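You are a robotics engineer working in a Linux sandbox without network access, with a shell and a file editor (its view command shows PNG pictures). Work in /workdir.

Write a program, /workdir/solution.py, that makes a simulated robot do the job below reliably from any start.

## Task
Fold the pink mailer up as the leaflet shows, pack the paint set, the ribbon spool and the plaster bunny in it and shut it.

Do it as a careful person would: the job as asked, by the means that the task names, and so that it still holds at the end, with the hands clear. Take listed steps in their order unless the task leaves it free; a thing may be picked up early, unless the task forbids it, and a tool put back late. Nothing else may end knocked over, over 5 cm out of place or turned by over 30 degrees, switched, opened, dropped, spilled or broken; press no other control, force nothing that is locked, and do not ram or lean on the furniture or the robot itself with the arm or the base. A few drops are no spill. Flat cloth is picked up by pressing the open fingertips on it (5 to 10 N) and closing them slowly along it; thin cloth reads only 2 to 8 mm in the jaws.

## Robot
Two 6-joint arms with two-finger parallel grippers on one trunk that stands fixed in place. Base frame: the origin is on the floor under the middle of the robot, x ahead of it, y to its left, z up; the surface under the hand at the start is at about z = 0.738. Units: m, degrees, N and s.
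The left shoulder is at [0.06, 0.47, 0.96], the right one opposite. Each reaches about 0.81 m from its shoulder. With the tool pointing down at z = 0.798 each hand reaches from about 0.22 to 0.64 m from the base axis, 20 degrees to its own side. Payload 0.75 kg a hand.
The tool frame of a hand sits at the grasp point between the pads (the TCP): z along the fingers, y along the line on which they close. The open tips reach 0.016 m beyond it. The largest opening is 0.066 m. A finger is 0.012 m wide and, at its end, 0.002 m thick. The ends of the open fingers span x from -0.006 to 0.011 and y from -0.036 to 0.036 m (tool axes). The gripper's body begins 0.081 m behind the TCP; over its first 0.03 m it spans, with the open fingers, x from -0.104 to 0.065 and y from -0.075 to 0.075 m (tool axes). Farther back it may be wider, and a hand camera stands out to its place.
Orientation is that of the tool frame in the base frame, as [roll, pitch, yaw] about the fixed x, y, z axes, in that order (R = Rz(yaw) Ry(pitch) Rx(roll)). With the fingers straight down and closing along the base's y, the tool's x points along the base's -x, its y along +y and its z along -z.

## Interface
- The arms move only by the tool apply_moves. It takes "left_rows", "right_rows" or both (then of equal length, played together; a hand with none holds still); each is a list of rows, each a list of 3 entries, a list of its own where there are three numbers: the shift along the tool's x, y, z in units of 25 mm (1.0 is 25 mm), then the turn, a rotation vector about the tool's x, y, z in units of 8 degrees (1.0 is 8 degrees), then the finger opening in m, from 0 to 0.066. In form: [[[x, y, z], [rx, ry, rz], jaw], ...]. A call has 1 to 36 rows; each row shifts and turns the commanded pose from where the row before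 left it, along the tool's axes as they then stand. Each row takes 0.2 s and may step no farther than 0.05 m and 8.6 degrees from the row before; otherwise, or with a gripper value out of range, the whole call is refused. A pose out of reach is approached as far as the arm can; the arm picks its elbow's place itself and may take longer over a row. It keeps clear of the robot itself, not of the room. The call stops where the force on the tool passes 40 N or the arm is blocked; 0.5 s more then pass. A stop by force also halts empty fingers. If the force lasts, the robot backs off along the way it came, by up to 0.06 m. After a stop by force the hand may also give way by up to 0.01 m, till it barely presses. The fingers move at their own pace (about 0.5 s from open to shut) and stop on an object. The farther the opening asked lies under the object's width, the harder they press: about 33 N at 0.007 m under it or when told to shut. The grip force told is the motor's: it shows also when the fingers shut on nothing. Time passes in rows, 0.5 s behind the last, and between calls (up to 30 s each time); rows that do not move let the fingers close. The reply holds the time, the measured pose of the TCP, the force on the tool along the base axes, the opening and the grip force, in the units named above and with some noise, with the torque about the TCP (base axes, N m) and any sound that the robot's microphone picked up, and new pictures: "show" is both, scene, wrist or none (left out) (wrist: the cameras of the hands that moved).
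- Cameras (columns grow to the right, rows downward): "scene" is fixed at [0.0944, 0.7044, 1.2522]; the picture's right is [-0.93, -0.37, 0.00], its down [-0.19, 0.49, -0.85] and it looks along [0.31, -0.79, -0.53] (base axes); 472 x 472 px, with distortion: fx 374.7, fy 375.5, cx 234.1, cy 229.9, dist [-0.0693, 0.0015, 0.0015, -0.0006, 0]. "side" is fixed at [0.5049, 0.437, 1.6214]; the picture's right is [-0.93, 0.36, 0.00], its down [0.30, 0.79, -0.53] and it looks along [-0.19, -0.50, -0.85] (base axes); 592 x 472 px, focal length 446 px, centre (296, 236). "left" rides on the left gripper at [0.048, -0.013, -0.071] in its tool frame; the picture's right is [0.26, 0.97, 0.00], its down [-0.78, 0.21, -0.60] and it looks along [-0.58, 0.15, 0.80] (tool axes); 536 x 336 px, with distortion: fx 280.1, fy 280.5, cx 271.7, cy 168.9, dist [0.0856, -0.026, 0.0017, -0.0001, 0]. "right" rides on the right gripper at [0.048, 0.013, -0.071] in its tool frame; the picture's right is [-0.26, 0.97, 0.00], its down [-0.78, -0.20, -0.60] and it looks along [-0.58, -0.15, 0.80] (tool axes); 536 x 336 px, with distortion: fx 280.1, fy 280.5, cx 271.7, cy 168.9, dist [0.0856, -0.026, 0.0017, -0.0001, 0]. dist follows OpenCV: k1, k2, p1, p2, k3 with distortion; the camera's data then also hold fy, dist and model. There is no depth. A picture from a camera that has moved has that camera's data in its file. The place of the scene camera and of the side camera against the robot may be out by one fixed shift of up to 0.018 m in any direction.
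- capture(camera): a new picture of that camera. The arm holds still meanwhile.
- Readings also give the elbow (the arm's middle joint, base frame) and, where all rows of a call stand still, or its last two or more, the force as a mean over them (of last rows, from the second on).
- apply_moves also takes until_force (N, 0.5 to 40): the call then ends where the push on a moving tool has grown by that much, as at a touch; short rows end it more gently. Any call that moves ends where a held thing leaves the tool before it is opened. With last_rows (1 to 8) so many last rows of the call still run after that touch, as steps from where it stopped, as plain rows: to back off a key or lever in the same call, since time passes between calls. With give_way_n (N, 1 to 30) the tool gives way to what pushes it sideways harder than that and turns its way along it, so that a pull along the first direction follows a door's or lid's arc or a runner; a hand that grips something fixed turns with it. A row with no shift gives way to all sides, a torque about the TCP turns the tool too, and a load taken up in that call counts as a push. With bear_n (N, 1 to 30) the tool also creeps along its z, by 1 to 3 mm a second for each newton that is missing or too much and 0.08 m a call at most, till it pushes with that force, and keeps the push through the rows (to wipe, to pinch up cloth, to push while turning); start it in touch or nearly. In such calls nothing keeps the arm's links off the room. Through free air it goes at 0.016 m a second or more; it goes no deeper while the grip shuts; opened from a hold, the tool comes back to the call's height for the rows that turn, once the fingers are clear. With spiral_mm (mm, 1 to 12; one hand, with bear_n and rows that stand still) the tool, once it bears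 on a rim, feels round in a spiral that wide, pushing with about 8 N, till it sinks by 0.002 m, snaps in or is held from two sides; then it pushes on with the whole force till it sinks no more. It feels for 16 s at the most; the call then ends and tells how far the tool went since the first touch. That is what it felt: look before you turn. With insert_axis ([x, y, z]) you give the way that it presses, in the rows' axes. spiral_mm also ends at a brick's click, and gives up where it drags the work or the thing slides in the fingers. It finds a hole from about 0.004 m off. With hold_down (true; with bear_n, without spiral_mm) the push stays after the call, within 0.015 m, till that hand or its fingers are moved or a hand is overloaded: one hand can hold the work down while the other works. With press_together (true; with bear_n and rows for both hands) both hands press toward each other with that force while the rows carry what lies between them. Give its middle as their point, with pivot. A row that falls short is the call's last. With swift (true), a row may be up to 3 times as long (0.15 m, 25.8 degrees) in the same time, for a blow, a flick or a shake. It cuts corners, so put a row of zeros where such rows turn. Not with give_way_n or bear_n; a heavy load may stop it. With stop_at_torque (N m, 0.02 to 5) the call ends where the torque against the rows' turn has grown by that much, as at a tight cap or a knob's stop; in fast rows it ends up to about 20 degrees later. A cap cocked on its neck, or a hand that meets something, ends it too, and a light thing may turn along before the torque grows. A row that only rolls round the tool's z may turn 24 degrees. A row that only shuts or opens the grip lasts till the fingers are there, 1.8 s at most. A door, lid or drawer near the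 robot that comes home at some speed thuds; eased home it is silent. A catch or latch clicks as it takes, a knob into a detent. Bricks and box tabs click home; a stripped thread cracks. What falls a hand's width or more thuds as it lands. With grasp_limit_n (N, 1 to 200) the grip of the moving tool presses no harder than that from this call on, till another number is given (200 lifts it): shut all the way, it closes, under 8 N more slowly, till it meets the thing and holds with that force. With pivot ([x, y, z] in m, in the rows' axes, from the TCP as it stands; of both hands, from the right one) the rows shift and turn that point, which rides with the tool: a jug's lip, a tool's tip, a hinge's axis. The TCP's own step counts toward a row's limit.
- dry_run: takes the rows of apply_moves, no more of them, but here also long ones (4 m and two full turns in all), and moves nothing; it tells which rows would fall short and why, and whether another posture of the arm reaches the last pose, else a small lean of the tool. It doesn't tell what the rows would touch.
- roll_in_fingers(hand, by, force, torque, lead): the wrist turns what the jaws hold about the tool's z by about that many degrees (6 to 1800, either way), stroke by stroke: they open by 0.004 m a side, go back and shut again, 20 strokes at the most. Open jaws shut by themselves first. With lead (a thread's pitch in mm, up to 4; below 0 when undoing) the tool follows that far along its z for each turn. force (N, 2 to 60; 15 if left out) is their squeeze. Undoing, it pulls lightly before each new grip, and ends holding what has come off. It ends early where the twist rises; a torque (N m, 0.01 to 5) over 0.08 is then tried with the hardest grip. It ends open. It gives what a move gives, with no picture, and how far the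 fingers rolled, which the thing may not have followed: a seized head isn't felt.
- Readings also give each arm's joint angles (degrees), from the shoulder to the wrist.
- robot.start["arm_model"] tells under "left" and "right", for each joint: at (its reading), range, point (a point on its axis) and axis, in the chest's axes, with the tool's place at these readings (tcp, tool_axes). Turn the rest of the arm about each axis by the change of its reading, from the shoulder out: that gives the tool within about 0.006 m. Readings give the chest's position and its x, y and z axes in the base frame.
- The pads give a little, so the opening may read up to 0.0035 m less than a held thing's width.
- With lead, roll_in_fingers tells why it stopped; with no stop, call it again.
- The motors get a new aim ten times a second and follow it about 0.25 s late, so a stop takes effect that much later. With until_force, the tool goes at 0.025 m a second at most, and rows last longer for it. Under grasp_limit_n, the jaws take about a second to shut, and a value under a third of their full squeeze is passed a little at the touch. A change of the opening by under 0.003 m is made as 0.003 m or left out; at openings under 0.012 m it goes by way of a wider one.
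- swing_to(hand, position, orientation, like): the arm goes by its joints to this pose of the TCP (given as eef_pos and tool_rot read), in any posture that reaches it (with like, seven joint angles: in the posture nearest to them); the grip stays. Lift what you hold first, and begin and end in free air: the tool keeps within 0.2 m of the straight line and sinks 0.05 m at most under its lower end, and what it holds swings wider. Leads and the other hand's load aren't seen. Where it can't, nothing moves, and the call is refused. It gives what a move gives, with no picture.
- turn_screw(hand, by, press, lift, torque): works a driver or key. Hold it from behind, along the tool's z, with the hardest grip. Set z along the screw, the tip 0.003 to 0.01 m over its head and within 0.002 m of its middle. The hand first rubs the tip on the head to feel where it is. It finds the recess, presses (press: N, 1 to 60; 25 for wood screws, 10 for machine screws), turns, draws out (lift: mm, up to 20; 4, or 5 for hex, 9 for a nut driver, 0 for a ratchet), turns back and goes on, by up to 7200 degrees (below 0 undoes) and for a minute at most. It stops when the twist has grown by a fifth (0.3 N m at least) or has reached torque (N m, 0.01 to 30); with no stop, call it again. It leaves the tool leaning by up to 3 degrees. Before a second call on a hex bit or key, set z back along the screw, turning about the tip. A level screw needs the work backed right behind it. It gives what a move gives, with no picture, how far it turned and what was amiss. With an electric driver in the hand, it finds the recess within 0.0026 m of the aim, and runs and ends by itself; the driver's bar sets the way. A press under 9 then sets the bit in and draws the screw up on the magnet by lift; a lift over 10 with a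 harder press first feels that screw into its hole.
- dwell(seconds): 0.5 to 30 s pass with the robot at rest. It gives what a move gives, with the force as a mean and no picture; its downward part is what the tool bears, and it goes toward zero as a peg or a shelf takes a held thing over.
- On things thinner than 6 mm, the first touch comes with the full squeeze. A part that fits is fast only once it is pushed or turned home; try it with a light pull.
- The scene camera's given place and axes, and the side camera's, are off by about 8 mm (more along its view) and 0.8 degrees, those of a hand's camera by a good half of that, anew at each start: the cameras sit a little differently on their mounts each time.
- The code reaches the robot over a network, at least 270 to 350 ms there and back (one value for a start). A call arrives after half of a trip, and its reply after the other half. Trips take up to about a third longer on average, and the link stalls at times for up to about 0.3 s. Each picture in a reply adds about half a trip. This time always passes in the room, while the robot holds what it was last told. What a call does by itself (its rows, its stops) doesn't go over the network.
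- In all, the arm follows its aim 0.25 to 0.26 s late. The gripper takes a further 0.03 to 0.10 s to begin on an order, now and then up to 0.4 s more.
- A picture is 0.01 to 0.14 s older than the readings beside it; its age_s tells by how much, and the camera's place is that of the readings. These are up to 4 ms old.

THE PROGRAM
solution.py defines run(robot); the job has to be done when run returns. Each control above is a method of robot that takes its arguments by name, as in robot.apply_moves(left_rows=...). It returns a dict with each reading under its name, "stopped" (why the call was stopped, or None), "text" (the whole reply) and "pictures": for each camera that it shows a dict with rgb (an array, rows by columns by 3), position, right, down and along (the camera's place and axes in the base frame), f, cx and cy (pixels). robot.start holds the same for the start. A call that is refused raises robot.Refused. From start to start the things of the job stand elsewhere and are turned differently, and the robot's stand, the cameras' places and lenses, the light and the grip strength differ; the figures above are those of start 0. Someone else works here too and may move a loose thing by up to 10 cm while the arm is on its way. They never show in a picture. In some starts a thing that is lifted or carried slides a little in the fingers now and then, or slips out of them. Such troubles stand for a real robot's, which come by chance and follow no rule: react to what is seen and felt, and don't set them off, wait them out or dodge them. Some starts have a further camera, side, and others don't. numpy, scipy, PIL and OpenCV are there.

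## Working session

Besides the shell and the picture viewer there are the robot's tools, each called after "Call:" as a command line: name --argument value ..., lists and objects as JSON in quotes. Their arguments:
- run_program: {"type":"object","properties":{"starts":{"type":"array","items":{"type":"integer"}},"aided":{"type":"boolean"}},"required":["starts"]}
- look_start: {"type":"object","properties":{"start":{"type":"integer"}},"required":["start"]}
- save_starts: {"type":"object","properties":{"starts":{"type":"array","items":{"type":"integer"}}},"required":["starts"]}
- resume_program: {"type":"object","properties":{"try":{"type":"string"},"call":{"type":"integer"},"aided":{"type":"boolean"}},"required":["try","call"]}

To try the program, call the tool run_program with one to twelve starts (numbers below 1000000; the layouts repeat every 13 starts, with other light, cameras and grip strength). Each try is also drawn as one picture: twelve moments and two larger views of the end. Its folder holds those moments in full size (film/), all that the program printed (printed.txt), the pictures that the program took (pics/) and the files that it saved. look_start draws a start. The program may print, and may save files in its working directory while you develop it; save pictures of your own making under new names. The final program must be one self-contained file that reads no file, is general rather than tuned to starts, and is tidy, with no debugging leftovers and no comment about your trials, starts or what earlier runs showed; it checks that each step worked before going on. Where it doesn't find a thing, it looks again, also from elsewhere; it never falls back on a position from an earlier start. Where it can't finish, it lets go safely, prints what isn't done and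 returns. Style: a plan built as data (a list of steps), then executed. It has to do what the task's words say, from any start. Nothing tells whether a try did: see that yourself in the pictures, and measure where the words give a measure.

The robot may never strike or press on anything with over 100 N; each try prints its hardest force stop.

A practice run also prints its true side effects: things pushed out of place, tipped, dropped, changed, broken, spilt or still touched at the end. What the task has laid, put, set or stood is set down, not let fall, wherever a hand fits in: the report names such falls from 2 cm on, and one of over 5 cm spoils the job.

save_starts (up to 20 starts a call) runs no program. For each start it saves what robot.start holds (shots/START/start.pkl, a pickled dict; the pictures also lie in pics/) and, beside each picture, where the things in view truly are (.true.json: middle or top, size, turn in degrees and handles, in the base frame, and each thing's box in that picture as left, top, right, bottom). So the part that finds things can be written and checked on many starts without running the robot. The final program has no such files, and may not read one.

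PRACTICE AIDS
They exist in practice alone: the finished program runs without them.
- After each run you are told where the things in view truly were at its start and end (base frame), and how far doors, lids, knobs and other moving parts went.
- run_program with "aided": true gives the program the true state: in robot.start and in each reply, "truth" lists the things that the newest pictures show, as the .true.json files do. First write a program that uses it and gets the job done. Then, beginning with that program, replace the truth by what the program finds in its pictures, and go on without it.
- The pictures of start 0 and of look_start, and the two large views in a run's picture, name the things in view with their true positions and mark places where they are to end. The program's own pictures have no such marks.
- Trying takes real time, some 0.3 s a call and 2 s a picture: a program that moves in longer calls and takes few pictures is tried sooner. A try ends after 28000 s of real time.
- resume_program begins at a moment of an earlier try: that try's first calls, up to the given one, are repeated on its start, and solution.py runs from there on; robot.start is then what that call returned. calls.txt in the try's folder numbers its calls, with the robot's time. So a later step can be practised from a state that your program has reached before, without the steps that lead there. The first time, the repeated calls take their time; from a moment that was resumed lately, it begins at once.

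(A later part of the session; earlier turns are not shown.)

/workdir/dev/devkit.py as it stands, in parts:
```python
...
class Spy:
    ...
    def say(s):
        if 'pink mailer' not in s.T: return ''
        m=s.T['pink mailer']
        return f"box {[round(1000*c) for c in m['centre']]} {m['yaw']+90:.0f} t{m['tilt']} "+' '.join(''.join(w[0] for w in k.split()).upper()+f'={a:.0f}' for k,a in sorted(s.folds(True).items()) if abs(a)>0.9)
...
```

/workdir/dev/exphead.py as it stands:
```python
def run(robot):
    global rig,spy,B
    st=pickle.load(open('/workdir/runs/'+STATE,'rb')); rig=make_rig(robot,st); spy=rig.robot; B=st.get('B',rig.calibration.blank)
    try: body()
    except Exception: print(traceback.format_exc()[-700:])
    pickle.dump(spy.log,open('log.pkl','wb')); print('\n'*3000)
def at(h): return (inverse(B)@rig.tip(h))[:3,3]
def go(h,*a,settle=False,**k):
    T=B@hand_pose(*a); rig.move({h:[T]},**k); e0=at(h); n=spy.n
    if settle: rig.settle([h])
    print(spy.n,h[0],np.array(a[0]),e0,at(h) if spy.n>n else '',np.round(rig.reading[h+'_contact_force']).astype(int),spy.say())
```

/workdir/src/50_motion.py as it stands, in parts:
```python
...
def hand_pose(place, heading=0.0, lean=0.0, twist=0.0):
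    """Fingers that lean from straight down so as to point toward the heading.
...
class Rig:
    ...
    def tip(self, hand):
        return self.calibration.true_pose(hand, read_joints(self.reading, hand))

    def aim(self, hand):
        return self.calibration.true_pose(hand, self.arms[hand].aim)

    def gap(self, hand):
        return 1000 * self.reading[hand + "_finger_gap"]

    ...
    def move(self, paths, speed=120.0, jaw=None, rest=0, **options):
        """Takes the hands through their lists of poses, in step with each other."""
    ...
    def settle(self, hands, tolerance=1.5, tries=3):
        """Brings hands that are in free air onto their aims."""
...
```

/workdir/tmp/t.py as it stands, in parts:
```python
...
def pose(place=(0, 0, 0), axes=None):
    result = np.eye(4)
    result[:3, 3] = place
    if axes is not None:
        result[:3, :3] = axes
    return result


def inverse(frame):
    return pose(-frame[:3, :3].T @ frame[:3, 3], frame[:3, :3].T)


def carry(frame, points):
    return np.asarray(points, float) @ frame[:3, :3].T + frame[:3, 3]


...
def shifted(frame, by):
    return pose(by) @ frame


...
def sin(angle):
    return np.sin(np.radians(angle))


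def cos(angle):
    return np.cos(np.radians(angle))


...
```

```bash
cd /workdir; ./out
```

```text
/workdir/runs/006_start9/
37 r [  0 -50  40] [ -1.  -51.4  38.8] [  0.8 -50.4  39.2] [-4 -7  3] box [335, -19, 742] 13 t0 
38 r [  0 -50  -3] [ -0.6 -49.9   3.8]  [-6 -9 14] box [335, -19, 742] 13 t0 
41 l [ 85 160  40] [ 84.2 158.3  42.3] [ 85.7 160.1  39.5] [ 1 -1  1] box [336, -18, 742] 13 t0 
42 l [ 85 160   8] [ 85.1 160.5   8. ]  [-5  2  4] box [336, -18, 742] 13 t0 
43 l [ 85 154   2] [ 85.5 154.    2.4]  [-5  4  4] box [336, -18, 742] 13 t0 
44 l [ 85.  149.    1.8] [ 85.8 149.1   1.6]  [-6  5  3] box [336, -18, 742] 13 t0 
45 l [ 85.  144.    1.8] [ 86.5 147.6   0.6]  [-6  9  5] box [336, -18, 742] 13 t0 
46 l [ 85.  142.5   8.9] [ 87.1 143.2   8.2]  [-1  0 -5] box [336, -18, 742] 12 t0 LBE=1
47 l [ 85.  139.8  19.6] [ 87.5 139.7  19.7]  [ 0  1 -6] box [336, -18, 742] 12 t0 LBE=1
48 l [ 85.  130.6  35.6] [ 87.  130.5  35.9]  [ 1  1 -7] box [336, -18, 742] 12 t0 LBE=1
49 l [ 85.  116.5  47.4] [ 86.2 116.3  47.8]  [ 0  1 -6] box [336, -18, 742] 12 t0 LBE=1
50 l [ 85 135  75] [ 87.3 134.5  75.9]  [ 7 -5 -5] box [336, -18, 742] 12 t0 LBE=1
51 l [ 85 170  40] [ 84.8 170.2  40.5]  [ 1 -1  3] box [336, -18, 742] 12 t0 LBE=1
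box [336, -18, 742] 12 t0 LBE=1
53 l [ 85 150   6] [ 84.3 150.5   7.4]  [-4  3  5] box [336, -18, 742] 12 t0 LBE=1
54 l [ 85.  131.6  15.2] [ 85.9 131.7  14.9]  [-6  6  3] box [336, -18, 742] 12 t0 LBE=1
55 l [ 85.  119.7  32.1] [ 86.6 119.4  32.2]  [-1  1 -6] box [336, -18, 742] 12 t0 LBE=1
56 l [85.  94.  41.5] [85.5 94.7 40.3]  [-7  6  1] box [336, -18, 742] 12 t0 LBE=1
57 l [ 85 150  40] [ 86.1 149.2  41.1]  [ 7 -5 -4] box [336, -18, 742] 12 t0 LBE=1
box [336, -18, 742] 12 t0 LBE=1
59 l [85.  94.  41.5] [84.5 94.9 40.5]  [-6  7  2] box [336, -18, 742] 13 t0 LBE=1
60 l [85.  74.  36.1] [85.6 74.6 35.5]  [-6  7  3] box [336, -17, 742] 13 t0 LBE=1
61 l [ 85 150  40] [ 85.9 149.   41.6]  [ 6 -6 -4] box [336, -17, 742] 13 t0 LBE=1
box [336, -17, 742] 13 t0 LBE=1
63 l [85.  74.  36.1] [84.7 74.4 35.4]  [-6  6  3] box [336, -17, 742] 13 t0 LBE=1
65 l [ 85 150  40] [ 86.2 149.3  41.3]  [ 6 -6 -4] box [336, -17, 742] 13 t0 LBE=1
box [336, -17, 742] 13 t0 LBE=1
67 l [85.  72.  37.6] [85.  72.6 36.4]  [-6  6  3] box [336, -17, 742] 13 t0 LBE=1
68 l [85.  57.4 23. ] [83.2 58.9 21.6]  [-5  6  4] box [336, -17, 742] 13 t0 LBE=1
69 l [85 90 40] [85.9 90.5 39.6]  [ 7 -6 -4] box [336, -17, 742] 13 t0 LBE=1
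70 l [ 85 150  40] [ 85.3 149.8  41.4]  [ 6 -5 -4] box [336, -17, 742] 13 t0 LBE=1
box [336, -17, 742] 13 t0 LBE=1
box [336, -17, 742] 13 t0 LBE=1
75 l [  0 255  40] [  2.4 252.1  43.2] [  1.1 255.4  40.6] [-5  2  3] box [336, -17, 742] 13 t0 LBE=1
76 l [  0 255   8] [  1.4 255.2   8.3]  [-3  2  5] box [336, -17, 742] 13 t0 LBE=1
77 l [  0 248   2] [  0.3 247.7   1.9]  [-3  3  4] box [336, -17, 742] 13 t0 LBE=1
78 l [  0.  242.    1.8] [ -0.7 242.7   0.5]  [-4  4  3] box [336, -17, 742] 13 t0 LBE=1
79 l [  0.  236.5   1.8] [ -0.5 239.9   0.5]  [-5  8  7] box [336, -17, 742] 13 t0 LBE=1
80 l [  0.  234.8  11.2] [  1.  232.8  13.3]  [ 0  0 -6] box [336, -17, 742] 13 t0 LBE=1
81 l [  0.  231.3  25.4] [  0.7 230.5  27.4]  [ 0  3 -4] box [336, -17, 742] 13 t0 LBE=1
82 l [  0.  219.1  46.5] [ -1.1 218.7  48.2]  [ 0  0 -5] box [336, -17, 742] 13 t0 LBE=1
83 l [  0.  200.5  62.1] [ -1.2 200.7  64. ]  [ 0  0 -6] box [336, -17, 742] 13 t0 LBE=1
84 l [  0.  177.7  70.4] [ -2.9 179.2  68.3]  [-4  5  1] box [336, -17, 742] 13 t0 LBE=1
85 l [  0 200 100] [ -2.2 199.8 100.9]  [ 5 -5 -4] box [336, -17, 742] 13 t0 LBE=1
86 l [  0 260  60] [ -1.7 259.6  60.6]  [ 0 -1  4] box [336, -17, 742] 13 t0 LBE=1
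87 l [  0 250   8] [ -0.2 249.6   8.4]  [-3  2  5] box [336, -17, 742] 13 t0 LBE=1
88 l [  0 200   8] [ -1.3 200.6   7.1]  [-4  5  3] box [336, -17, 742] 13 t0 LBE=1
89 l [  0 180   8] [ -2.1 181.4   6.5]  [-3  6  3] box [336, -17, 742] 13 t0 LBE=1
90 l [  0 170   8] [ -1.1 171.5   6.4]  [-4  6  3] box [336, -17, 742] 13 t0 LBE=1
91 l [  0 160  10] [ -0.6 161.7   7.9]  [-4  6  3] box [336, -17, 742] 13 t0 LBE=1
92 l [  0 150  20] [ -0.7 150.5  21.2]  [ 0  1 -6] box [336, -17, 742] 13 t0 LBE=1
93 l [  0 130  35] [ -1.3 131.5  34.9]  [ 1  1 -5] box [336, -17, 742] 13 t0 LBE=1
94 l [  0 110  45] [ -2.1 113.2  42. ]  [-4  6  3] box [336, -17, 742] 13 t0 LBE=1
95 l [ 0 97 50] [ -2.4 100.3  46.2]  [-4  7  1] box [336, -17, 742] 13 t0 LBE=1
96 l [ 0 75 45] [-2.2 78.9 41.5]  [-4  6  2] box [336, -17, 742] 13 t0 LBE=1
97 l [  0 160  40] [ -1.6 160.6  41. ]  [ 5 -6 -4] box [336, -17, 742] 13 t0 LBE=1
```

```bash
cd /workdir; cat >> dev/exphead.py <<'E'
def path(h,poses,**k):
    rig.move({h:[B@p for p in poses]},**k); print(spy.n,h[0],poses[-1][:3,3],at(h),round(rig.gap(h),1),np.round(rig.reading[h+'_contact_force']).astype(int),spy.say())
def wait(s): spy.dwell(seconds=s); print('  wait',s,spy.say())
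E
cat > dev/exp.py <<'E'
STATE='004_start9/state_cal.pkl'
def F(p,gap,lean=7):
    return hand_pose(p,-90,lean,180)@pose((0,-gap/2,0))
def hook(u,edge,hinge,angles):
    path('left',[F((u,edge+6,30),66)],jaw=66); path('left',[F((u,edge+6,7),66)],speed=50); rig.settle(['left'])
    path('left',[F((u,edge+6,-1.5),66)],speed=30)
    path('left',[F((u,edge+6,-1.5),66)],jaw=0,grasp_limit_n=4,rest=8)
    g=rig.gap('left'); R=edge-hinge
    for a in angles: path('left',[F((u,hinge+R*cos(a),R*sin(a)),g,7+0.5*a)],speed=40)
def body():
    o=(90,10,-90)
    go('right',(0,-50,40),*o,jaw=50,settle=True); go('right',(0,-50,-5),*o,speed=30)
    u=85
    hook(u,145,90,(8,20,35,50))
    path('left',[F((u,145,60),66,30)],jaw=66); path('left',[F((u,210,60),66,30)]); wait(10)
    o=(-90,30,180)
    H=lambda v,w: hand_pose((u,v,w),*o)
    A=lambda *aa: [H(94+40*cos(a),1.5+40*sin(a)) for a in aa]
    path('left',[H(160,6)],jaw=0)
    for aa,t in (((10,20,50,90),0),((90,120),0),((90,120),10),((90,120,150),0)):
        path('left',A(*aa),speed=50)
        if t: wait(t)
        path('left',[H(90,40),H(150,40)]); wait(10)
    wait(30);wait(30)
    u=0
    hook(u,237,165.5,(8,20,35,50))
    path('left',[F((u,230,70),66,30)],jaw=66); path('left',[F((u,290,60),66,30)]); wait(10)
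    path('left',[H(250,6)],jaw=0)
    for v,z in ((200,6),(175,7),(160,10),(150,20),(130,35),(110,45),(97,50),(75,45),(160,40)): path('left',[H(v,z)],speed=40)
E
./mk
```

```text
(no output)
```

Call:
resume_program --try "004_start9" --call 35 --aided true

```text
start 9: the program ran to its end; ended at 123 s after 17 calls; force stops 1, the hardest at 46 N; side effects: kit box is still touched; picture: runs/007_start9/film.png
truly, at the start (base frame, m): pink mailer middle [0.335, -0.019, 0.742], turned -77.0 degrees; paint set middle [0.558, -0.388, 0.757], turned -171.0 degrees; pink mailer inside top [0.339, -0.018, 0.744], turned -77.0 degrees; ribbon spool middle [0.55, -0.318, 0.756], turned -174.0 degrees; plaster bunny middle [0.566, -0.468, 0.776], turned -84.0 degrees; pink mailer back wall middle [0.426, 0.001, 0.742], turned to -0.0 degrees (shut 90.0, open 0.0); pink mailer left outer wall middle [0.307, 0.106, 0.742], turned to -0.0 degrees (shut 90.0, open 0.0); pink mailer left back ear middle [0.4, 0.114, 0.742], turned to 0.0 degrees (shut 90.0, open 0.0); pink mailer front wall middle [0.244, -0.04, 0.742], turned to 0.0 degrees (shut 90.0, open 0.0); pink mailer left wall top middle [0.299, 0.143, 0.742], turned to 0.0 degrees (shut 90.0, open 0.0); pink mailer left front ear middle [0.22, 0.074, 0.742], turned to -0.0 degrees (shut 90.0, open 0.0); pink mailer right outer wall middle [0.363, -0.144, 0.742], turned to -0.0 degrees (shut 90.0, open 0.0); pink mailer right back ear middle [0.45, -0.113, 0.742], turned to 0.0 degrees (shut 90.0, open 0.0); pink mailer lid middle [0.516, 0.021, 0.742], turned to -0.0 degrees (shut 90.0, open 0.0); pink mailer left inner wall middle [0.291, 0.179, 0.742], turned to 0.0 degrees (shut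 90.0, open 0.0); pink mailer right front ear middle [0.27, -0.153, 0.742], turned to -0.0 degrees (shut 90.0, open 0.0)
truly, at the end (base frame, m): pink mailer middle [0.336, -0.017, 0.742], turned -78.0 degrees; paint set middle [0.558, -0.388, 0.757], turned -171.0 degrees; pink mailer inside top [0.34, -0.017, 0.744], turned -78.0 degrees; ribbon spool middle [0.55, -0.318, 0.756], turned -174.0 degrees; plaster bunny middle [0.566, -0.468, 0.776], turned -84.0 degrees; pink mailer left back ear middle [0.401, 0.116, 0.743], turned to 1.3 degrees (shut 90.0, open 0.0); pink mailer right outer wall middle [0.364, -0.142, 0.743], turned to 0.0 degrees (shut 90.0, open 0.0); pink mailer left wall top middle [0.3, 0.144, 0.742], turned to 0.0 degrees (shut 90.0, open 0.0); pink mailer left inner wall middle [0.292, 0.181, 0.742], turned to -0.0 degrees (shut 90.0, open 0.0); pink mailer left outer wall middle [0.308, 0.108, 0.742], turned to 0.0 degrees (shut 90.0, open 0.0); pink mailer front wall middle [0.245, -0.038, 0.743], turned to 0.0 degrees (shut 90.0, open 0.0); pink mailer back wall middle [0.428, 0.003, 0.742], turned to -0.0 degrees (shut 90.0, open 0.0); pink mailer right front ear middle [0.271, -0.151, 0.743], turned to 0.0 degrees (shut 90.0, open 0.0); pink mailer left lid wing middle [0.494, 0.128, 0.743], turned to 0.0 degrees (shut 90.0, open 0.0); pink mailer right back ear middle [0.451, -0.111, 0.743], turned to 0.0 degrees (shut 90.0, open 0.0); pink mailer right wall top middle [0.372, -0.179, 0.743], turned to -0.0 degrees (shut 90.0, open 0.0)
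truly, parts that move: pink mailer back wall turns from 90 (shut) to 0 (open) degrees: -0 at the start, -0 to -0 on the way, -0 at the end; pink mailer left outer wall turns from 90 (shut) to 0 (open) degrees: -0 at the start, -0 to -0 on the way, 0 at the end; pink mailer left back ear turns from 90 (shut) to 0 (open) degrees: 0 at the start, 0 to 1.3 on the way, 1.3 at the end; pink mailer front wall turns from 90 (shut) to 0 (open) degrees: 0 at the start, 0 to 0 on the way, 0 at the end; pink mailer left wall top turns from 90 (shut) to 0 (open) degrees: 0 at the start, 0 to 0 on the way, 0 at the end; pink mailer left front ear turns from 90 (shut) to 0 (open) degrees: -0 at the start, -0 to -0 on the way, 0 at the end; pink mailer right outer wall turns from 90 (shut) to 0 (open) degrees: -0 at the start, -0 to -0 on the way, 0 at the end; pink mailer right back ear turns from 90 (shut) to 0 (open) degrees: 0 at the start, 0 to 0 on the way, 0 at the end
```

```bash
cd /workdir; ./out
```

```text
/workdir/runs/007_start9/
37 r [  0 -50  40] [ -1.  -51.4  38.8] [  0.8 -50.4  39.2] [-4 -7  3] box [335, -19, 742] 13 t0 
38 r [  0 -50  -5] [ -0.1 -49.3   3.8]  [ -6 -10  18] box [336, -18, 742] 13 t0 
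39 l [ 85.  118.2  34. ] [ 81.2 118.2  34.2] 65.9 [-7  7  2] box [336, -18, 742] 13 t0 
40 l [ 85.  118.2  11. ] [ 81.7 117.1  12.2] 65.9 [0 0 3] box [336, -18, 742] 13 t0 
42 l [ 85.  118.2   2.5] [ 85.2 118.6   4.1] 65.9 [ 1 -2  6] box [336, -18, 742] 13 t0 
43 l [ 85.  118.2   2.5] [ 85.9 124.3   2.9] 52.2 [-4  5 10] box [336, -18, 742] 13 t0 
44 l [ 85.  118.8  12.6] [ 84.6 120.1  13.2] 34.2 [ 4 -5 -3] box [336, -18, 742] 12 t0 LBE=1
45 l [ 85.  116.7  26.4] [ 85.8 117.1  26.7] 16.0 [ 7 -7 -4] box [336, -18, 742] 12 t0 LBE=1
46 l [ 85.  111.3  42.4] [ 85.7 111.9  42.8] 0.0 [ 6 -7 -5] box [336, -18, 742] 12 t0 LBE=1
47 l [ 85.  103.2  56. ] [ 86.1 104.4  56.8] 0.0 [ 6 -7 -6] box [336, -18, 742] 12 t0 LBE=1
48 l [ 85.  116.4  76.5] [ 86.4 116.   77.1] 65.6 [ 6 -5 -5] box [336, -18, 742] 12 t0 LBE=1
49 l [ 85.  181.4  76.5] [ 86.8 181.2  78.7] 65.6 [ 7 -5 -4] box [336, -18, 742] 12 t0 LBE=1
  wait 10 box [336, -18, 742] 12 t0 LBE=1
51 l [ 85. 160.   6.] [ 85.  162.3  12.6] 47.7 [-14  17  26] box [336, -18, 742] 12 t0 LBE=1
   ! 52 stops so far: 1, the hardest at 46 N
   ! 52 stopped in row 3 (left hand): the force on the tool passed its limit at 46 N (the readings are from after the stop); the commanded pose is now the measured one
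 ~~~~^^^^^^^^^^^^^^^^^^^^^^^^
  File "solution.py", line 675, in path
    rig.move({h:[B@p for p in poses]},**k); print(spy.n,h[0],poses[-1][:3,3],at(h),round(rig.gap(h),1),np.round(rig.reading[h+'_contact_force']).astype(int),spy.say())
    ~~~~~~~~^^^^^^^^^^^^^^^^^^^^^^^^^^^^^^
  File "solution.py", line 607, in move
    self.send(commands, rest, **options)
    ~~~~~~~~~^^^^^^^^^^^^^^^^^^^^^^^^^^^
  File "solution.py", line 585, in send
    raise Trouble(self.reading["stopped"] or "an arm fell short of its aim")
<run_path>.Trouble: stopped in row 3 (left hand): the force on the tool passed its limit at 46 N (the readings are from after the stop); the commanded pose is now the measured one
```

```bash
cd /workdir; python3 - <<'E'
s=open('dev/exp.py').read()
a=s.index('def hook');b=s.index('def body')
s=s[:a]+'''def low(h):
    T=inverse(B)@rig.tip(h); g=rig.gap(h)/2
    return carry(T,[(x,y,0) for x in(-5,5) for y in (-g-1.5,g+1.5)])[:,2].min()
def hook(u,edge,hinge,angles):
    path('left',[F((u,edge+5,30),66)],jaw=66); path('left',[F((u,edge+5,7),66)],speed=50); rig.settle(['left'])
    for i in range(8):
        z=low('left'); print('   low',round(z,2))
        if z<1.3: break
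        rig.move({'left':[shifted(rig.aim('left'),(0,0,-max(0.4,0.7*(z-0.9))))]},speed=20)
    rig.move({'left':[rig.aim('left')]},jaw=0,grasp_limit_n=4,rest=3)
    g=rig.gap('left'); R=edge-hinge; print(g,at('left'),low('left'),rig.reading['left_grasp_force'])
    for a in angles: path('left',[F((u,hinge+R*cos(a),1+R*sin(a)),g,7+0.5*a)],speed=40)
'''+s[b:]
s=s.replace("path('left',[H(160,6)],jaw=0)","path('left',[H(170,40)],jaw=0,grasp_limit_n=200); path('left',[H(160,6)])").replace("path('left',[H(250,6)],jaw=0)","path('left',[H(260,40)],jaw=0,grasp_limit_n=200); path('left',[H(250,6)])")
open('dev/exp.py','w').write(s)
E
./mk
```

```text
(no output)
```

Call:
resume_program --try "004_start9" --call 35 --aided true

```text
start 9: the program ran to its end; ended at 108 s after 13 calls; force stops 0; side effects: kit box is still touched; picture: runs/008_start9/film.png
truly, at the start (base frame, m): pink mailer middle [0.335, -0.019, 0.742], turned -77.0 degrees; paint set middle [0.558, -0.388, 0.757], turned -171.0 degrees; pink mailer inside top [0.339, -0.018, 0.744], turned -77.0 degrees; ribbon spool middle [0.55, -0.318, 0.756], turned -174.0 degrees; plaster bunny middle [0.566, -0.468, 0.776], turned -84.0 degrees; pink mailer back wall middle [0.426, 0.001, 0.742], turned to -0.0 degrees (shut 90.0, open 0.0); pink mailer left outer wall middle [0.307, 0.106, 0.742], turned to -0.0 degrees (shut 90.0, open 0.0); pink mailer left back ear middle [0.4, 0.114, 0.742], turned to 0.0 degrees (shut 90.0, open 0.0); pink mailer front wall middle [0.244, -0.04, 0.742], turned to 0.0 degrees (shut 90.0, open 0.0); pink mailer left wall top middle [0.299, 0.143, 0.742], turned to 0.0 degrees (shut 90.0, open 0.0); pink mailer left front ear middle [0.22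, 0.074, 0.742], turned to -0.0 degrees (shut 90.0, open 0.0); pink mailer right outer wall middle [0.363, -0.144, 0.742], turned to -0.0 degrees (shut 90.0, open 0.0); pink mailer right back ear middle [0.45, -0.113, 0.742], turned to 0.0 degrees (shut 90.0, open 0.0); pink mailer lid middle [0.516, 0.021, 0.742], turned to -0.0 degrees (shut 90.0, open 0.0); pink mailer left inner wall middle [0.291, 0.179, 0.742], turned to 0.0 degrees (shut 90.0, open 0.0); pink mailer right front ear middle [0.27, -0.153, 0.742], turned to -0.0 degrees (shut 90.0, open 0.0)
truly, at the end (base frame, m): pink mailer middle [0.339, -0.018, 0.742], turned -79.0 degrees; paint set middle [0.558, -0.388, 0.757], turned -171.0 degrees; pink mailer inside top [0.343, -0.017, 0.744], turned -79.0 degrees; ribbon spool middle [0.55, -0.318, 0.756], turned -174.0 degrees; plaster bunny middle [0.566, -0.468, 0.776], turned -84.0 degrees; pink mailer left back ear middle [0.408, 0.111, 0.755], turned to 27.1 degrees (shut 90.0, open 0.0); pink mailer right outer wall middle [0.363, -0.144, 0.743], turned to 0.0 degrees (shut 90.0, open 0.0); pink mailer front wall middle [0.247, -0.036, 0.743], turned to 0.0 degrees (shut 90.0, open 0.0); pink mailer left outer wall middle [0.314, 0.108, 0.743], turned to 0.0 degrees (shut 90.0, open 0.0); pink mailer back wall middle [0.431, 0.0, 0.742], turned to -0.0 degrees (shut 90.0, open 0.0); pink mailer right front ear middle [0.27, -0.15, 0.743], turned to 0.0 degrees (shut 90.0, open 0.0); pink mailer right back ear middle [0.451, -0.115, 0.743], turned to 0.0 degrees (shut 90.0, open 0.0); pink mailer left wall top middle [0.307, 0.145, 0.743], turned to 0.0 degrees (shut 90.0, open 0.0); pink mailer right wall top middle [0.37, -0.181, 0.743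], turned to -0.0 degrees (shut 90.0, open 0.0); pink mailer left lid wing middle [0.5, 0.123, 0.743], turned to 0.0 degrees (shut 90.0, open 0.0); pink mailer left inner wall middle [0.3, 0.182, 0.743], turned to 0.0 degrees (shut 90.0, open 0.0)
truly, parts that move: pink mailer back wall turns from 90 (shut) to 0 (open) degrees: -0 at the start, -0 to -0 on the way, -0 at the end; pink mailer left outer wall turns from 90 (shut) to 0 (open) degrees: -0 at the start, -0 to -0 on the way, 0 at the end; pink mailer left back ear turns from 90 (shut) to 0 (open) degrees: 0 at the start, 0 to 52.4 on the way, 27.1 at the end; pink mailer front wall turns from 90 (shut) to 0 (open) degrees: 0 at the start, 0 to 0 on the way, 0 at the end; pink mailer left wall top turns from 90 (shut) to 0 (open) degrees: 0 at the start, 0 to 0 on the way, 0 at the end; pink mailer left front ear turns from 90 (shut) to 0 (open) degrees: -0 at the start, -0 to -0 on the way, 0 at the end; pink mailer right outer wall turns from 90 (shut) to 0 (open) degrees: -0 at the start, -0 to -0 on the way, 0 at the end; pink mailer right back ear turns from 90 (shut) to 0 (open) degrees: 0 at the start, 0 to 0 on the way, 0 at the end
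```

```bash
cd /workdir; ./out
```

```text
/workdir/runs/008_start9/
37 r [  0 -50  40] [ -1.  -51.4  38.8] [  0.8 -50.4  39.2] [-4 -7  3] box [335, -19, 742] 13 t0 
38 r [  0 -50  -5] [ -0.1 -49.3   3.8]  [ -6 -10  18] box [336, -18, 742] 13 t0 
39 l [ 85.  117.2  34. ] [ 81.2 117.   34. ] 65.9 [-7  7  2] box [336, -18, 742] 13 t0 
40 l [ 85.  117.2  11. ] [ 81.8 116.1  12. ] 65.9 [0 0 3] box [336, -18, 742] 13 t0 
   low 6.7
   low 3.4
   low 0.9
44.5 [ 88.1 123.3   2.6] -0.07502587510371539 1.8
45 l [ 85.  122.6  12.9] [ 89.  129.7   8.8] 30.4 [ 8 -4 -5] box [337, -18, 742] 12 t0 LBE=6
46 l [ 85.  120.4  26.3] [ 91.1 129.6  22.2] 24.0 [ 6 -3 -3] box [338, -18, 742] 11 t0 LBE=20
47 l [ 85.  114.8  41.8] [ 92.  121.8  44.9] 2.2 [1 2 0] box [339, -18, 742] 11 t0 LBE=52
   ! 48 stopped in row 2 (left hand): the held thing left the tool; the commanded pose is now the measured one
                    ~~~~^^^^^^^^^^^^^^^^^^^^^^^^^^^^^^^^^^^^^^^^^^^^^^^^^^^^^^^^^^^^^^
  File "solution.py", line 675, in path
    rig.move({h:[B@p for p in poses]},**k); print(spy.n,h[0],poses[-1][:3,3],at(h),round(rig.gap(h),1),np.round(rig.reading[h+'_contact_force']).astype(int),spy.say())
    ~~~~~~~~^^^^^^^^^^^^^^^^^^^^^^^^^^^^^^
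  File "solution.py", line 607, in move
    self.send(commands, rest, **options)
    ~~~~~~~~~^^^^^^^^^^^^^^^^^^^^^^^^^^^
  File "solution.py", line 585, in send
    raise Trouble(self.reading["stopped"] or "an arm fell short of its aim")
<run_path>.Trouble: stopped in row 2 (left hand): the held thing left the tool; the commanded pose is now the measured one
```

```bash
cd /workdir && ls -la . src dev runs && cat src/10_geometry.py src/30_mailer.py src/50_motion.py
```

```text
.:
total 84
drwxr-xr-x  9 agent agent  4096 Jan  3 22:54 .
drwxr-xr-x 22 root  root   4096 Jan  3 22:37 ..
drwxr-xr-x  2 agent agent  4096 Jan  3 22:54 dev
-rwxr-xr-x  1 agent agent   124 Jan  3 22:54 mk
-rwxr-xr-x  1 agent agent   109 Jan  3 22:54 out
drwxr-xr-x  2 agent agent  4096 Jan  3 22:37 pics
drwxr-xr-x 11 agent agent  4096 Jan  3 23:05 runs
drwxr-xr-x 22 agent agent  4096 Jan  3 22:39 shots
-rw-r--r--  1 agent agent 32864 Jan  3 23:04 solution.py
drwxr-xr-x  2 agent agent  4096 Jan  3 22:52 src
drwxr-xr-x  3 agent agent  4096 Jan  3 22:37 start0
drwxr-xr-x  2 agent agent  4096 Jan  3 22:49 tmp

dev:
total 40
drwxr-xr-x 2 agent agent 4096 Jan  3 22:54 .
drwxr-xr-x 9 agent agent 4096 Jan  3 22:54 ..
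-rw-r--r-- 1 agent agent 3859 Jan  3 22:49 blank0.py
-rw-r--r-- 1 agent agent 2371 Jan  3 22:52 devkit.py
-rw-r--r-- 1 agent agent 1836 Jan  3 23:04 exp.py
-rw-r--r-- 1 agent agent 2594 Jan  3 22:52 exp1.py
-rw-r--r-- 1 agent agent  863 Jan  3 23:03 exphead.py
-rw-r--r-- 1 agent agent 1570 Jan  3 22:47 kin0.py
-rw-r--r-- 1 agent agent 1996 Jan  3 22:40 lib0.py
-rw-r--r-- 1 agent agent  998 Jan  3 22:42 vis0.py

runs:
total 44
drwxr-xr-x 11 agent agent 4096 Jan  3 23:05 .
drwxr-xr-x  9 agent agent 4096 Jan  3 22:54 ..
drwxr-xr-x  4 agent agent 4096 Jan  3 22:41 002_start0
drwxr-xr-x  4 agent agent 4096 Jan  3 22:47 003_start4
drwxr-xr-x  4 agent agent 4096 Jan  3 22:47 003_start7
drwxr-xr-x  4 agent agent 4096 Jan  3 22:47 003_start9
drwxr-xr-x  4 agent agent 4096 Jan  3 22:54 004_start9
drwxr-xr-x  4 agent agent 4096 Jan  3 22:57 005_start9
drwxr-xr-x  3 agent agent 4096 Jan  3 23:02 006_start9
drwxr-xr-x  3 agent agent 4096 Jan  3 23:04 007_start9
drwxr-xr-x  3 agent agent 4096 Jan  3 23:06 008_start9

src:
total 48
drwxr-xr-x 2 agent agent 4096 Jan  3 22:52 .
drwxr-xr-x 9 agent agent 4096 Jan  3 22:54 ..
-rw-r--r-- 1 agent agent 4947 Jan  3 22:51 10_geometry.py
-rw-r--r-- 1 agent agent 4410 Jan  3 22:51 20_pictures.py
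-rw-r--r-- 1 agent agent 2728 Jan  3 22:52 30_mailer.py
-rw-r--r-- 1 agent agent 8851 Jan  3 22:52 40_calibration.py
-rw-r--r-- 1 agent agent 6858 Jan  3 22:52 50_motion.py
"""Folds a roll-end mailer, packs three things in it and shuts it.

Lengths are in millimetres and angles in degrees; poses are 4 x 4 matrices. The pose of a
hand is that of its fingertips. The mailer's frame lies on the table under the middle of its
floor: u points from the front wall to the lid, v to the left, w up.
"""
from dataclasses import dataclass, field, replace

import cv2
import numpy as np
from scipy import ndimage, optimize
from scipy.spatial import cKDTree
from scipy.spatial.transform import Rotation

HANDS = ("left", "right")
SIDE = {"left": 1, "right": -1}
OTHER = {"left": "right", "right": "left"}
X, Y, Z = np.eye(3)


class Trouble(Exception):
    """A step did not have the result that it should have."""


# ---------------------------------------------------------------- geometry

def unit(v):
    v = np.asarray(v, float)
    return v / (np.linalg.norm(v, axis=-1, keepdims=True) + 1e-12)


def turn(vector):
    """Rotation matrix of a rotation vector."""
    return cv2.Rodrigues(np.radians(np.asarray(vector, float)))[0]


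def turn_vector(matrix):
    return Rotation.from_matrix(matrix).as_rotvec(degrees=True)


def pose(place=(0, 0, 0), axes=None):
    result = np.eye(4)
    result[:3, 3] = place
    if axes is not None:
        result[:3, :3] = axes
    return result


def inverse(frame):
    return pose(-frame[:3, :3].T @ frame[:3, 3], frame[:3, :3].T)


def carry(frame, points):
    return np.asarray(points, float) @ frame[:3, :3].T + frame[:3, 3]


def turn_about(point, vector):
    axes = turn(vector)
    return pose(point - axes @ np.asarray(point, float), axes)


def level_pose(x, y, z, yaw):
    return pose((x, y, z), turn(yaw * Z))


def yaw_of(frame):
    return np.degrees(np.arctan2(frame[1, 0], frame[0, 0]))


def shifted(frame, by):
    return pose(by) @ frame


def distance(a, b):
    """Shift and turn between two poses."""
    cosine = (np.trace(a[:3, :3].T @ b[:3, :3]) - 1) / 2
    return np.linalg.norm(a[:3, 3] - b[:3, 3]), np.degrees(np.arccos(np.clip(cosine, -1, 1)))


def between(a, b, count):
    """So many evenly spaced poses after a, the last of them b."""
    spin = turn_vector(a[:3, :3].T @ b[:3, :3])
    return [pose(a[:3, 3] + t * (b[:3, 3] - a[:3, 3]), a[:3, :3] @ turn(t * spin))
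            for t in np.arange(1, count + 1) / count]


def sin(angle):
    return np.sin(np.radians(angle))


def cos(angle):
    return np.cos(np.radians(angle))


# ---------------------------------------------------------------- the arms' kinematics

SHOULDER = {hand: np.array([60.0, 470.0 * side, 960.0]) for hand, side in SIDE.items()}
UPPER_ARM, FOREARM, ELBOW_CRANK = 305.9, 300.0, 11.25
TIP_FROM_TCP = pose((2.8, 0, 16))
TIP_FROM_WRIST = np.array([2.8, 0, 215.7])
JOINT_RANGE = np.array([[-172, 172], [-100, 69], [16, 175], [-172, 172], [10, 124], [-173, 173]])


def forward(hand, joints):
    sense = -SIDE[hand]
    axes = turn(sense * joints[0] * Z)
    elbow = SHOULDER[hand] + axes @ turn((joints[1] + ELBOW_CRANK) * Y) @ Z * UPPER_ARM
    axes = axes @ turn((joints[1] + joints[2] - 90) * Y)
    wrist = elbow + axes[:, 0] * FOREARM
    axes = (axes @ turn(sense * joints[3] * X) @ turn(joints[4] * Y)
            @ turn(sense * joints[5] * X) @ turn(90 * Y))
    return pose(wrist + axes @ TIP_FROM_WRIST, axes)


def backward(hand, tip):
    """Joint angles for a pose, elbow up; None if it is too far away."""
    sense = -SIDE[hand]
    span = carry(tip, -TIP_FROM_WRIST) - SHOULDER[hand]
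    reach = np.linalg.norm(span)
    if not 100 < reach < UPPER_ARM + FOREARM:
        return None
    bearing = np.degrees(np.arctan2(span[1], span[0]))
    at_shoulder, at_wrist, from_vertical = np.degrees(np.arccos([
        (UPPER_ARM ** 2 + reach ** 2 - FOREARM ** 2) / (2 * UPPER_ARM * reach),
        (FOREARM ** 2 + reach ** 2 - UPPER_ARM ** 2) / (2 * FOREARM * reach), span[2] / reach]))
    lift, bend = from_vertical - at_shoulder - ELBOW_CRANK, at_shoulder + at_wrist + ELBOW_CRANK
    rest = (turn(bearing * Z) @ turn((lift + bend - 90) * Y)).T @ tip[:3, :3] @ turn(-90 * Y)
    roll, pitch, spin = np.degrees([np.arctan2(rest[1, 0], -rest[2, 0]),
                                    np.arccos(np.clip(rest[0, 0], -1, 1)),
                                    np.arctan2(rest[0, 1], rest[0, 2])])
    return np.array([sense * bearing, lift, bend, sense * roll, pitch, sense * spin])


def within_range(joints):
    return joints is not None and bool(np.all((joints > JOINT_RANGE[:, 0]) & (joints < JOINT_RANGE[:, 1])))


def read_pose(reply, hand):
    axes = Rotation.from_euler("xyz", reply[hand + "_tool_rot"], degrees=True).as_matrix()
    return pose(1000 * np.array(reply[hand + "_eef_pos"]), axes) @ TIP_FROM_TCP


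def read_joints(reply, hand):
    told = np.delete(np.array(reply[hand + "_joint angles"], float), 2)
    finer = backward(hand, read_pose(reply, hand))
    return finer if finer is not None and np.abs(finer - told).max() < 1 else told


# ---------------------------------------------------------------- the mailer

CARD = 3.0


@dataclass
class Panel:
    """A panel's outline in the flat blank and the crease that joins it to its parent."""
    parent: str
    crease: tuple
    axis: tuple
    corners: np.ndarray


def make_panels():
    def panel(parent, crease, axis, corners, flip=(1, 1)):
        flat = np.array(corners, float) * flip
        if flip[0] * flip[1] < 0:
            flat = flat[::-1]
        return Panel(parent, np.array([*crease, CARD / 2]), axis, np.c_[flat, np.full(len(flat), CARD / 2)])

    ear = [(62, 90), (125.5, 90), (124, 120), (110, 145), (66, 145), (62, 141)]
    wing = [(130.7, 81.5), (234.8, 81.5), (214, 142.3), (178.5, 142.3), (165, 134.2), (150.2, 122),
            (140.2, 110), (133.7, 97)]
    panels = {
        "floor": panel(None, (0, 0), Z, [(-59, -93.3), (59, -93.3), (59, 93.3), (-59, 93.3)]),
        "front wall": panel("floor", (-59, 0), Y, [(-127.5, -90), (-59, -90), (-59, 90), (-127.5, 90)]),
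        "back wall": panel("floor", (59, 0), -Y, [(59, -90), (128, -90), (128, 90), (59, 90)]),
        "lid": panel("back wall", (128, 0), -Y, [(128, -81.5), (242.4, -81.5), (242.4, 81.5), (128, 81.5)]),
        "tuck flap": panel("lid", (242.4, 0), -Y, [(242.4, -78.2), (288, -77.5), (299, -71.7), (304.5, -60),
                                                  (304.5, 60), (299, 71.7), (288, 77.5), (242.4, 78.2)])}
    for hand, side in SIDE.items():
        axis, flip = side * X, (1, side)
        panels[hand + " front ear"] = panel("front wall", (0, side * 90), axis, ear, (-1, side))
        panels[hand + " back ear"] = panel("back wall", (0, side * 90), axis, ear, flip)
        panels[hand + " lid wing"] = panel("lid", (0, side * 81.5), axis, wing, flip)
        panels[hand + " outer wall"] = panel("floor", (0, side * 93.3), axis,
                                             [(-60.3, 93.3), (60.3, 93.3), (60.3, 162.3), (-60.3, 162.3)], flip)
        panels[hand + " wall top"] = panel(hand + " outer wall", (0, side * 162.3), axis,
                                           [(-55.5, 162.3), (55.5, 162.3), (55.3, 169), (-55.3, 169)], flip)
        panels[hand + " inner wall"] = panel(hand + " wall top", (0, side * 169), axis,
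                                             [(-55.3, 169), (55.3, 169), (53, 237.2), (-53, 237.2)], flip)
    return panels


PANELS = make_panels()


def panel_frames(folds):
    """For each panel, what takes it from the flat blank to its place at these fold angles."""
    frames = {}
    for name, panel in PANELS.items():
        frames[name] = frames.get(panel.parent, np.eye(4)) @ turn_about(panel.crease, folds.get(name, 0) * panel.axis)
    return frames


# ---------------------------------------------------------------- moving the arms

OPEN = 66.0
ROW_TIME, MOST_ROWS = 0.2, 36


def hand_pose(place, heading=0.0, lean=0.0, twist=0.0):
    """Fingers that lean from straight down so as to point toward the heading.

    The twist is the bearing of the hand's camera from the fingers before they lean.
    """
    down = turn(twist * Z) @ np.diag([1.0, -1, -1])
    return pose(place, turn(lean * np.array([sin(heading), -cos(heading), 0])) @ down)


def mirrored(hand, frame):
    """A pose of the left hand as it is, or its mirror image for the right hand."""
    flip = np.diag([1, SIDE[hand], 1, 1])
    return flip @ frame @ flip


class Arm:
    """One arm's commands. Each joint is led by as much as its friction holds it back."""

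    def __init__(self, hand, reading):
        self.hand = hand
        self.command = read_pose(reading, hand)
        self.aim = read_joints(reading, hand)
        self.jaw = OPEN
        self.exact = False
        self.sense = np.zeros(6)
        self.lead = np.array([[-0.3, -1.8, -1.0, -0.3, -0.15, -0.35], [0.3, -0.5, 0.1, 0.35, 0.3, 0.5]])

    def led(self):
        rising = (1 + self.sense) / 2
        return forward(self.hand, self.aim + (1 - rising) * self.lead[0] + rising * self.lead[1])

    def commands_to(self, joints):
        self.sense = np.clip(self.sense + (joints - self.aim) / 0.04, -1, 1)
        self.aim = joints
        return self.led()

    def row(self, command):
        step = TIP_FROM_TCP @ inverse(self.command) @ command @ inverse(TIP_FROM_TCP)
        self.command = command
        return [(step[:3, 3] / 25).tolist(), (turn_vector(step[:3, :3]) / 8).tolist(), self.jaw / 1000]

    def learn(self, joints):
        """Adjusts the leads by how far the joints came to rest from their aim, in free air."""
        short = np.clip(self.aim - joints, -0.6, 0.6)
        self.lead[0] += 0.7 * short * (self.sense == -1)
        self.lead[1] += 0.7 * short * (self.sense == 1)


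class Rig:
    """The robot, moved by true poses of its fingertips."""

    def __init__(self, robot):
        self.robot, self.reading = robot, robot.start
        self.calibration = Calibration()
        self.arms = {hand: Arm(hand, robot.start) for hand in HANDS}
        self.fixed_cameras = [name for name in ("scene", "side") if name in robot.start["pictures"]]
        self.heard = ""

    def tip(self, hand):
        return self.calibration.true_pose(hand, read_joints(self.reading, hand))

    def aim(self, hand):
        return self.calibration.true_pose(hand, self.arms[hand].aim)

    def gap(self, hand):
        return 1000 * self.reading[hand + "_finger_gap"]

    def reaches(self, hand, tip):
        return within_range(self.calibration.joints_for(hand, tip))

    def look(self, name):
        picture = Picture(name, self.robot.capture(camera=name)["pictures"][name], self.reading)
        picture.camera = self.calibration.camera(picture)
        return picture

    def anchor(self, hand):
        """Makes the robot's own command known exactly; the hand must be in free air."""
        arm = self.arms[hand]
        tcp = arm.command @ inverse(TIP_FROM_TCP)
        self.reading = self.robot.swing_to(
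            hand=hand, position=(tcp[:3, 3] / 1000).tolist(), like=self.reading[hand + "_joint angles"],
            orientation=Rotation.from_matrix(tcp[:3, :3]).as_euler("xyz", degrees=True).tolist())
        arm.exact = True

    def send(self, commands, rest=0, **options):
        """Plays equally long lists of commands for one hand or both."""
        rows = {hand: [] for hand in commands}
        for stage in zip(*commands.values()):
            count = 1
            for hand, command in zip(commands, stage):
                shift, spin = distance(self.arms[hand].command, command)
                count = max(count, int(np.ceil(max(shift / 45, spin / 8.4))))
            for hand, command in zip(commands, stage):
                arm = self.arms[hand]
                rows[hand] += [arm.row(part) for part in between(arm.command, command, count)]
        for hand in commands:
            rows[hand] += [self.arms[hand].row(self.arms[hand].command) for _ in range(rest)]
        total = len(next(iter(rows.values())))
        for part in np.array_split(np.arange(total), int(np.ceil(total / MOST_ROWS))):
            chunk = {hand + "_rows": rows[hand][part[0]:part[-1] + 1] for hand in rows}
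            self.reading = self.robot.apply_moves(**chunk, **options)
            self.heard += self.reading["text"]
            if self.reading["stopped"] or "out of reach" in self.reading["text"]:
                for hand in commands:
                    arm = self.arms[hand]
                    arm.aim, arm.sense, arm.exact = read_joints(self.reading, hand), np.zeros(6), False
                    arm.command = arm.led()
                raise Trouble(self.reading["stopped"] or "an arm fell short of its aim")

    def move(self, paths, speed=120.0, jaw=None, rest=0, **options):
        """Takes the hands through their lists of poses, in step with each other."""
        commands = {hand: [] for hand in paths}
        joints = {hand: [] for hand in paths}
        last = {hand: self.aim(hand) for hand in paths}
        for stage in zip(*paths.values()):
            count = 1
            for hand, goal in zip(paths, stage):
                shift, spin = distance(last[hand], goal)
                count = max(count, int(np.ceil(max(shift / (speed * ROW_TIME), spin / 7))))
            for hand, goal in zip(paths, stage):
                joints[hand] += [self.calibration.joints_for(hand, tip) for tip in between(last[hand], goal, count)]
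                last[hand] = goal
        for hand in paths:
            if not all(within_range(angles) for angles in joints[hand]):
                raise Trouble(f"the {hand} arm cannot follow its path")
        for hand in paths:
            commands[hand] = [self.arms[hand].commands_to(angles) for angles in joints[hand]]
            if jaw is not None:
                self.arms[hand].jaw = jaw
        self.send(commands, rest, **options)

    def settle(self, hands, tolerance=1.5, tries=3):
        """Brings hands that are in free air onto their aims."""
        for attempt in range(tries + 1):
            commands = {}
            for hand in hands:
                arm, joints = self.arms[hand], read_joints(self.reading, hand)
                arm.learn(joints)
                if distance(self.tip(hand), self.aim(hand))[0] > tolerance and attempt < tries:
                    off = np.abs(arm.aim - joints) > 0.12
                    arm.sense[off] = np.sign(arm.aim - joints)[off]
                    commands[hand] = [arm.led()]
            if not commands:
                return
            self.send(commands, rest=1)
            hands = list(commands)
```

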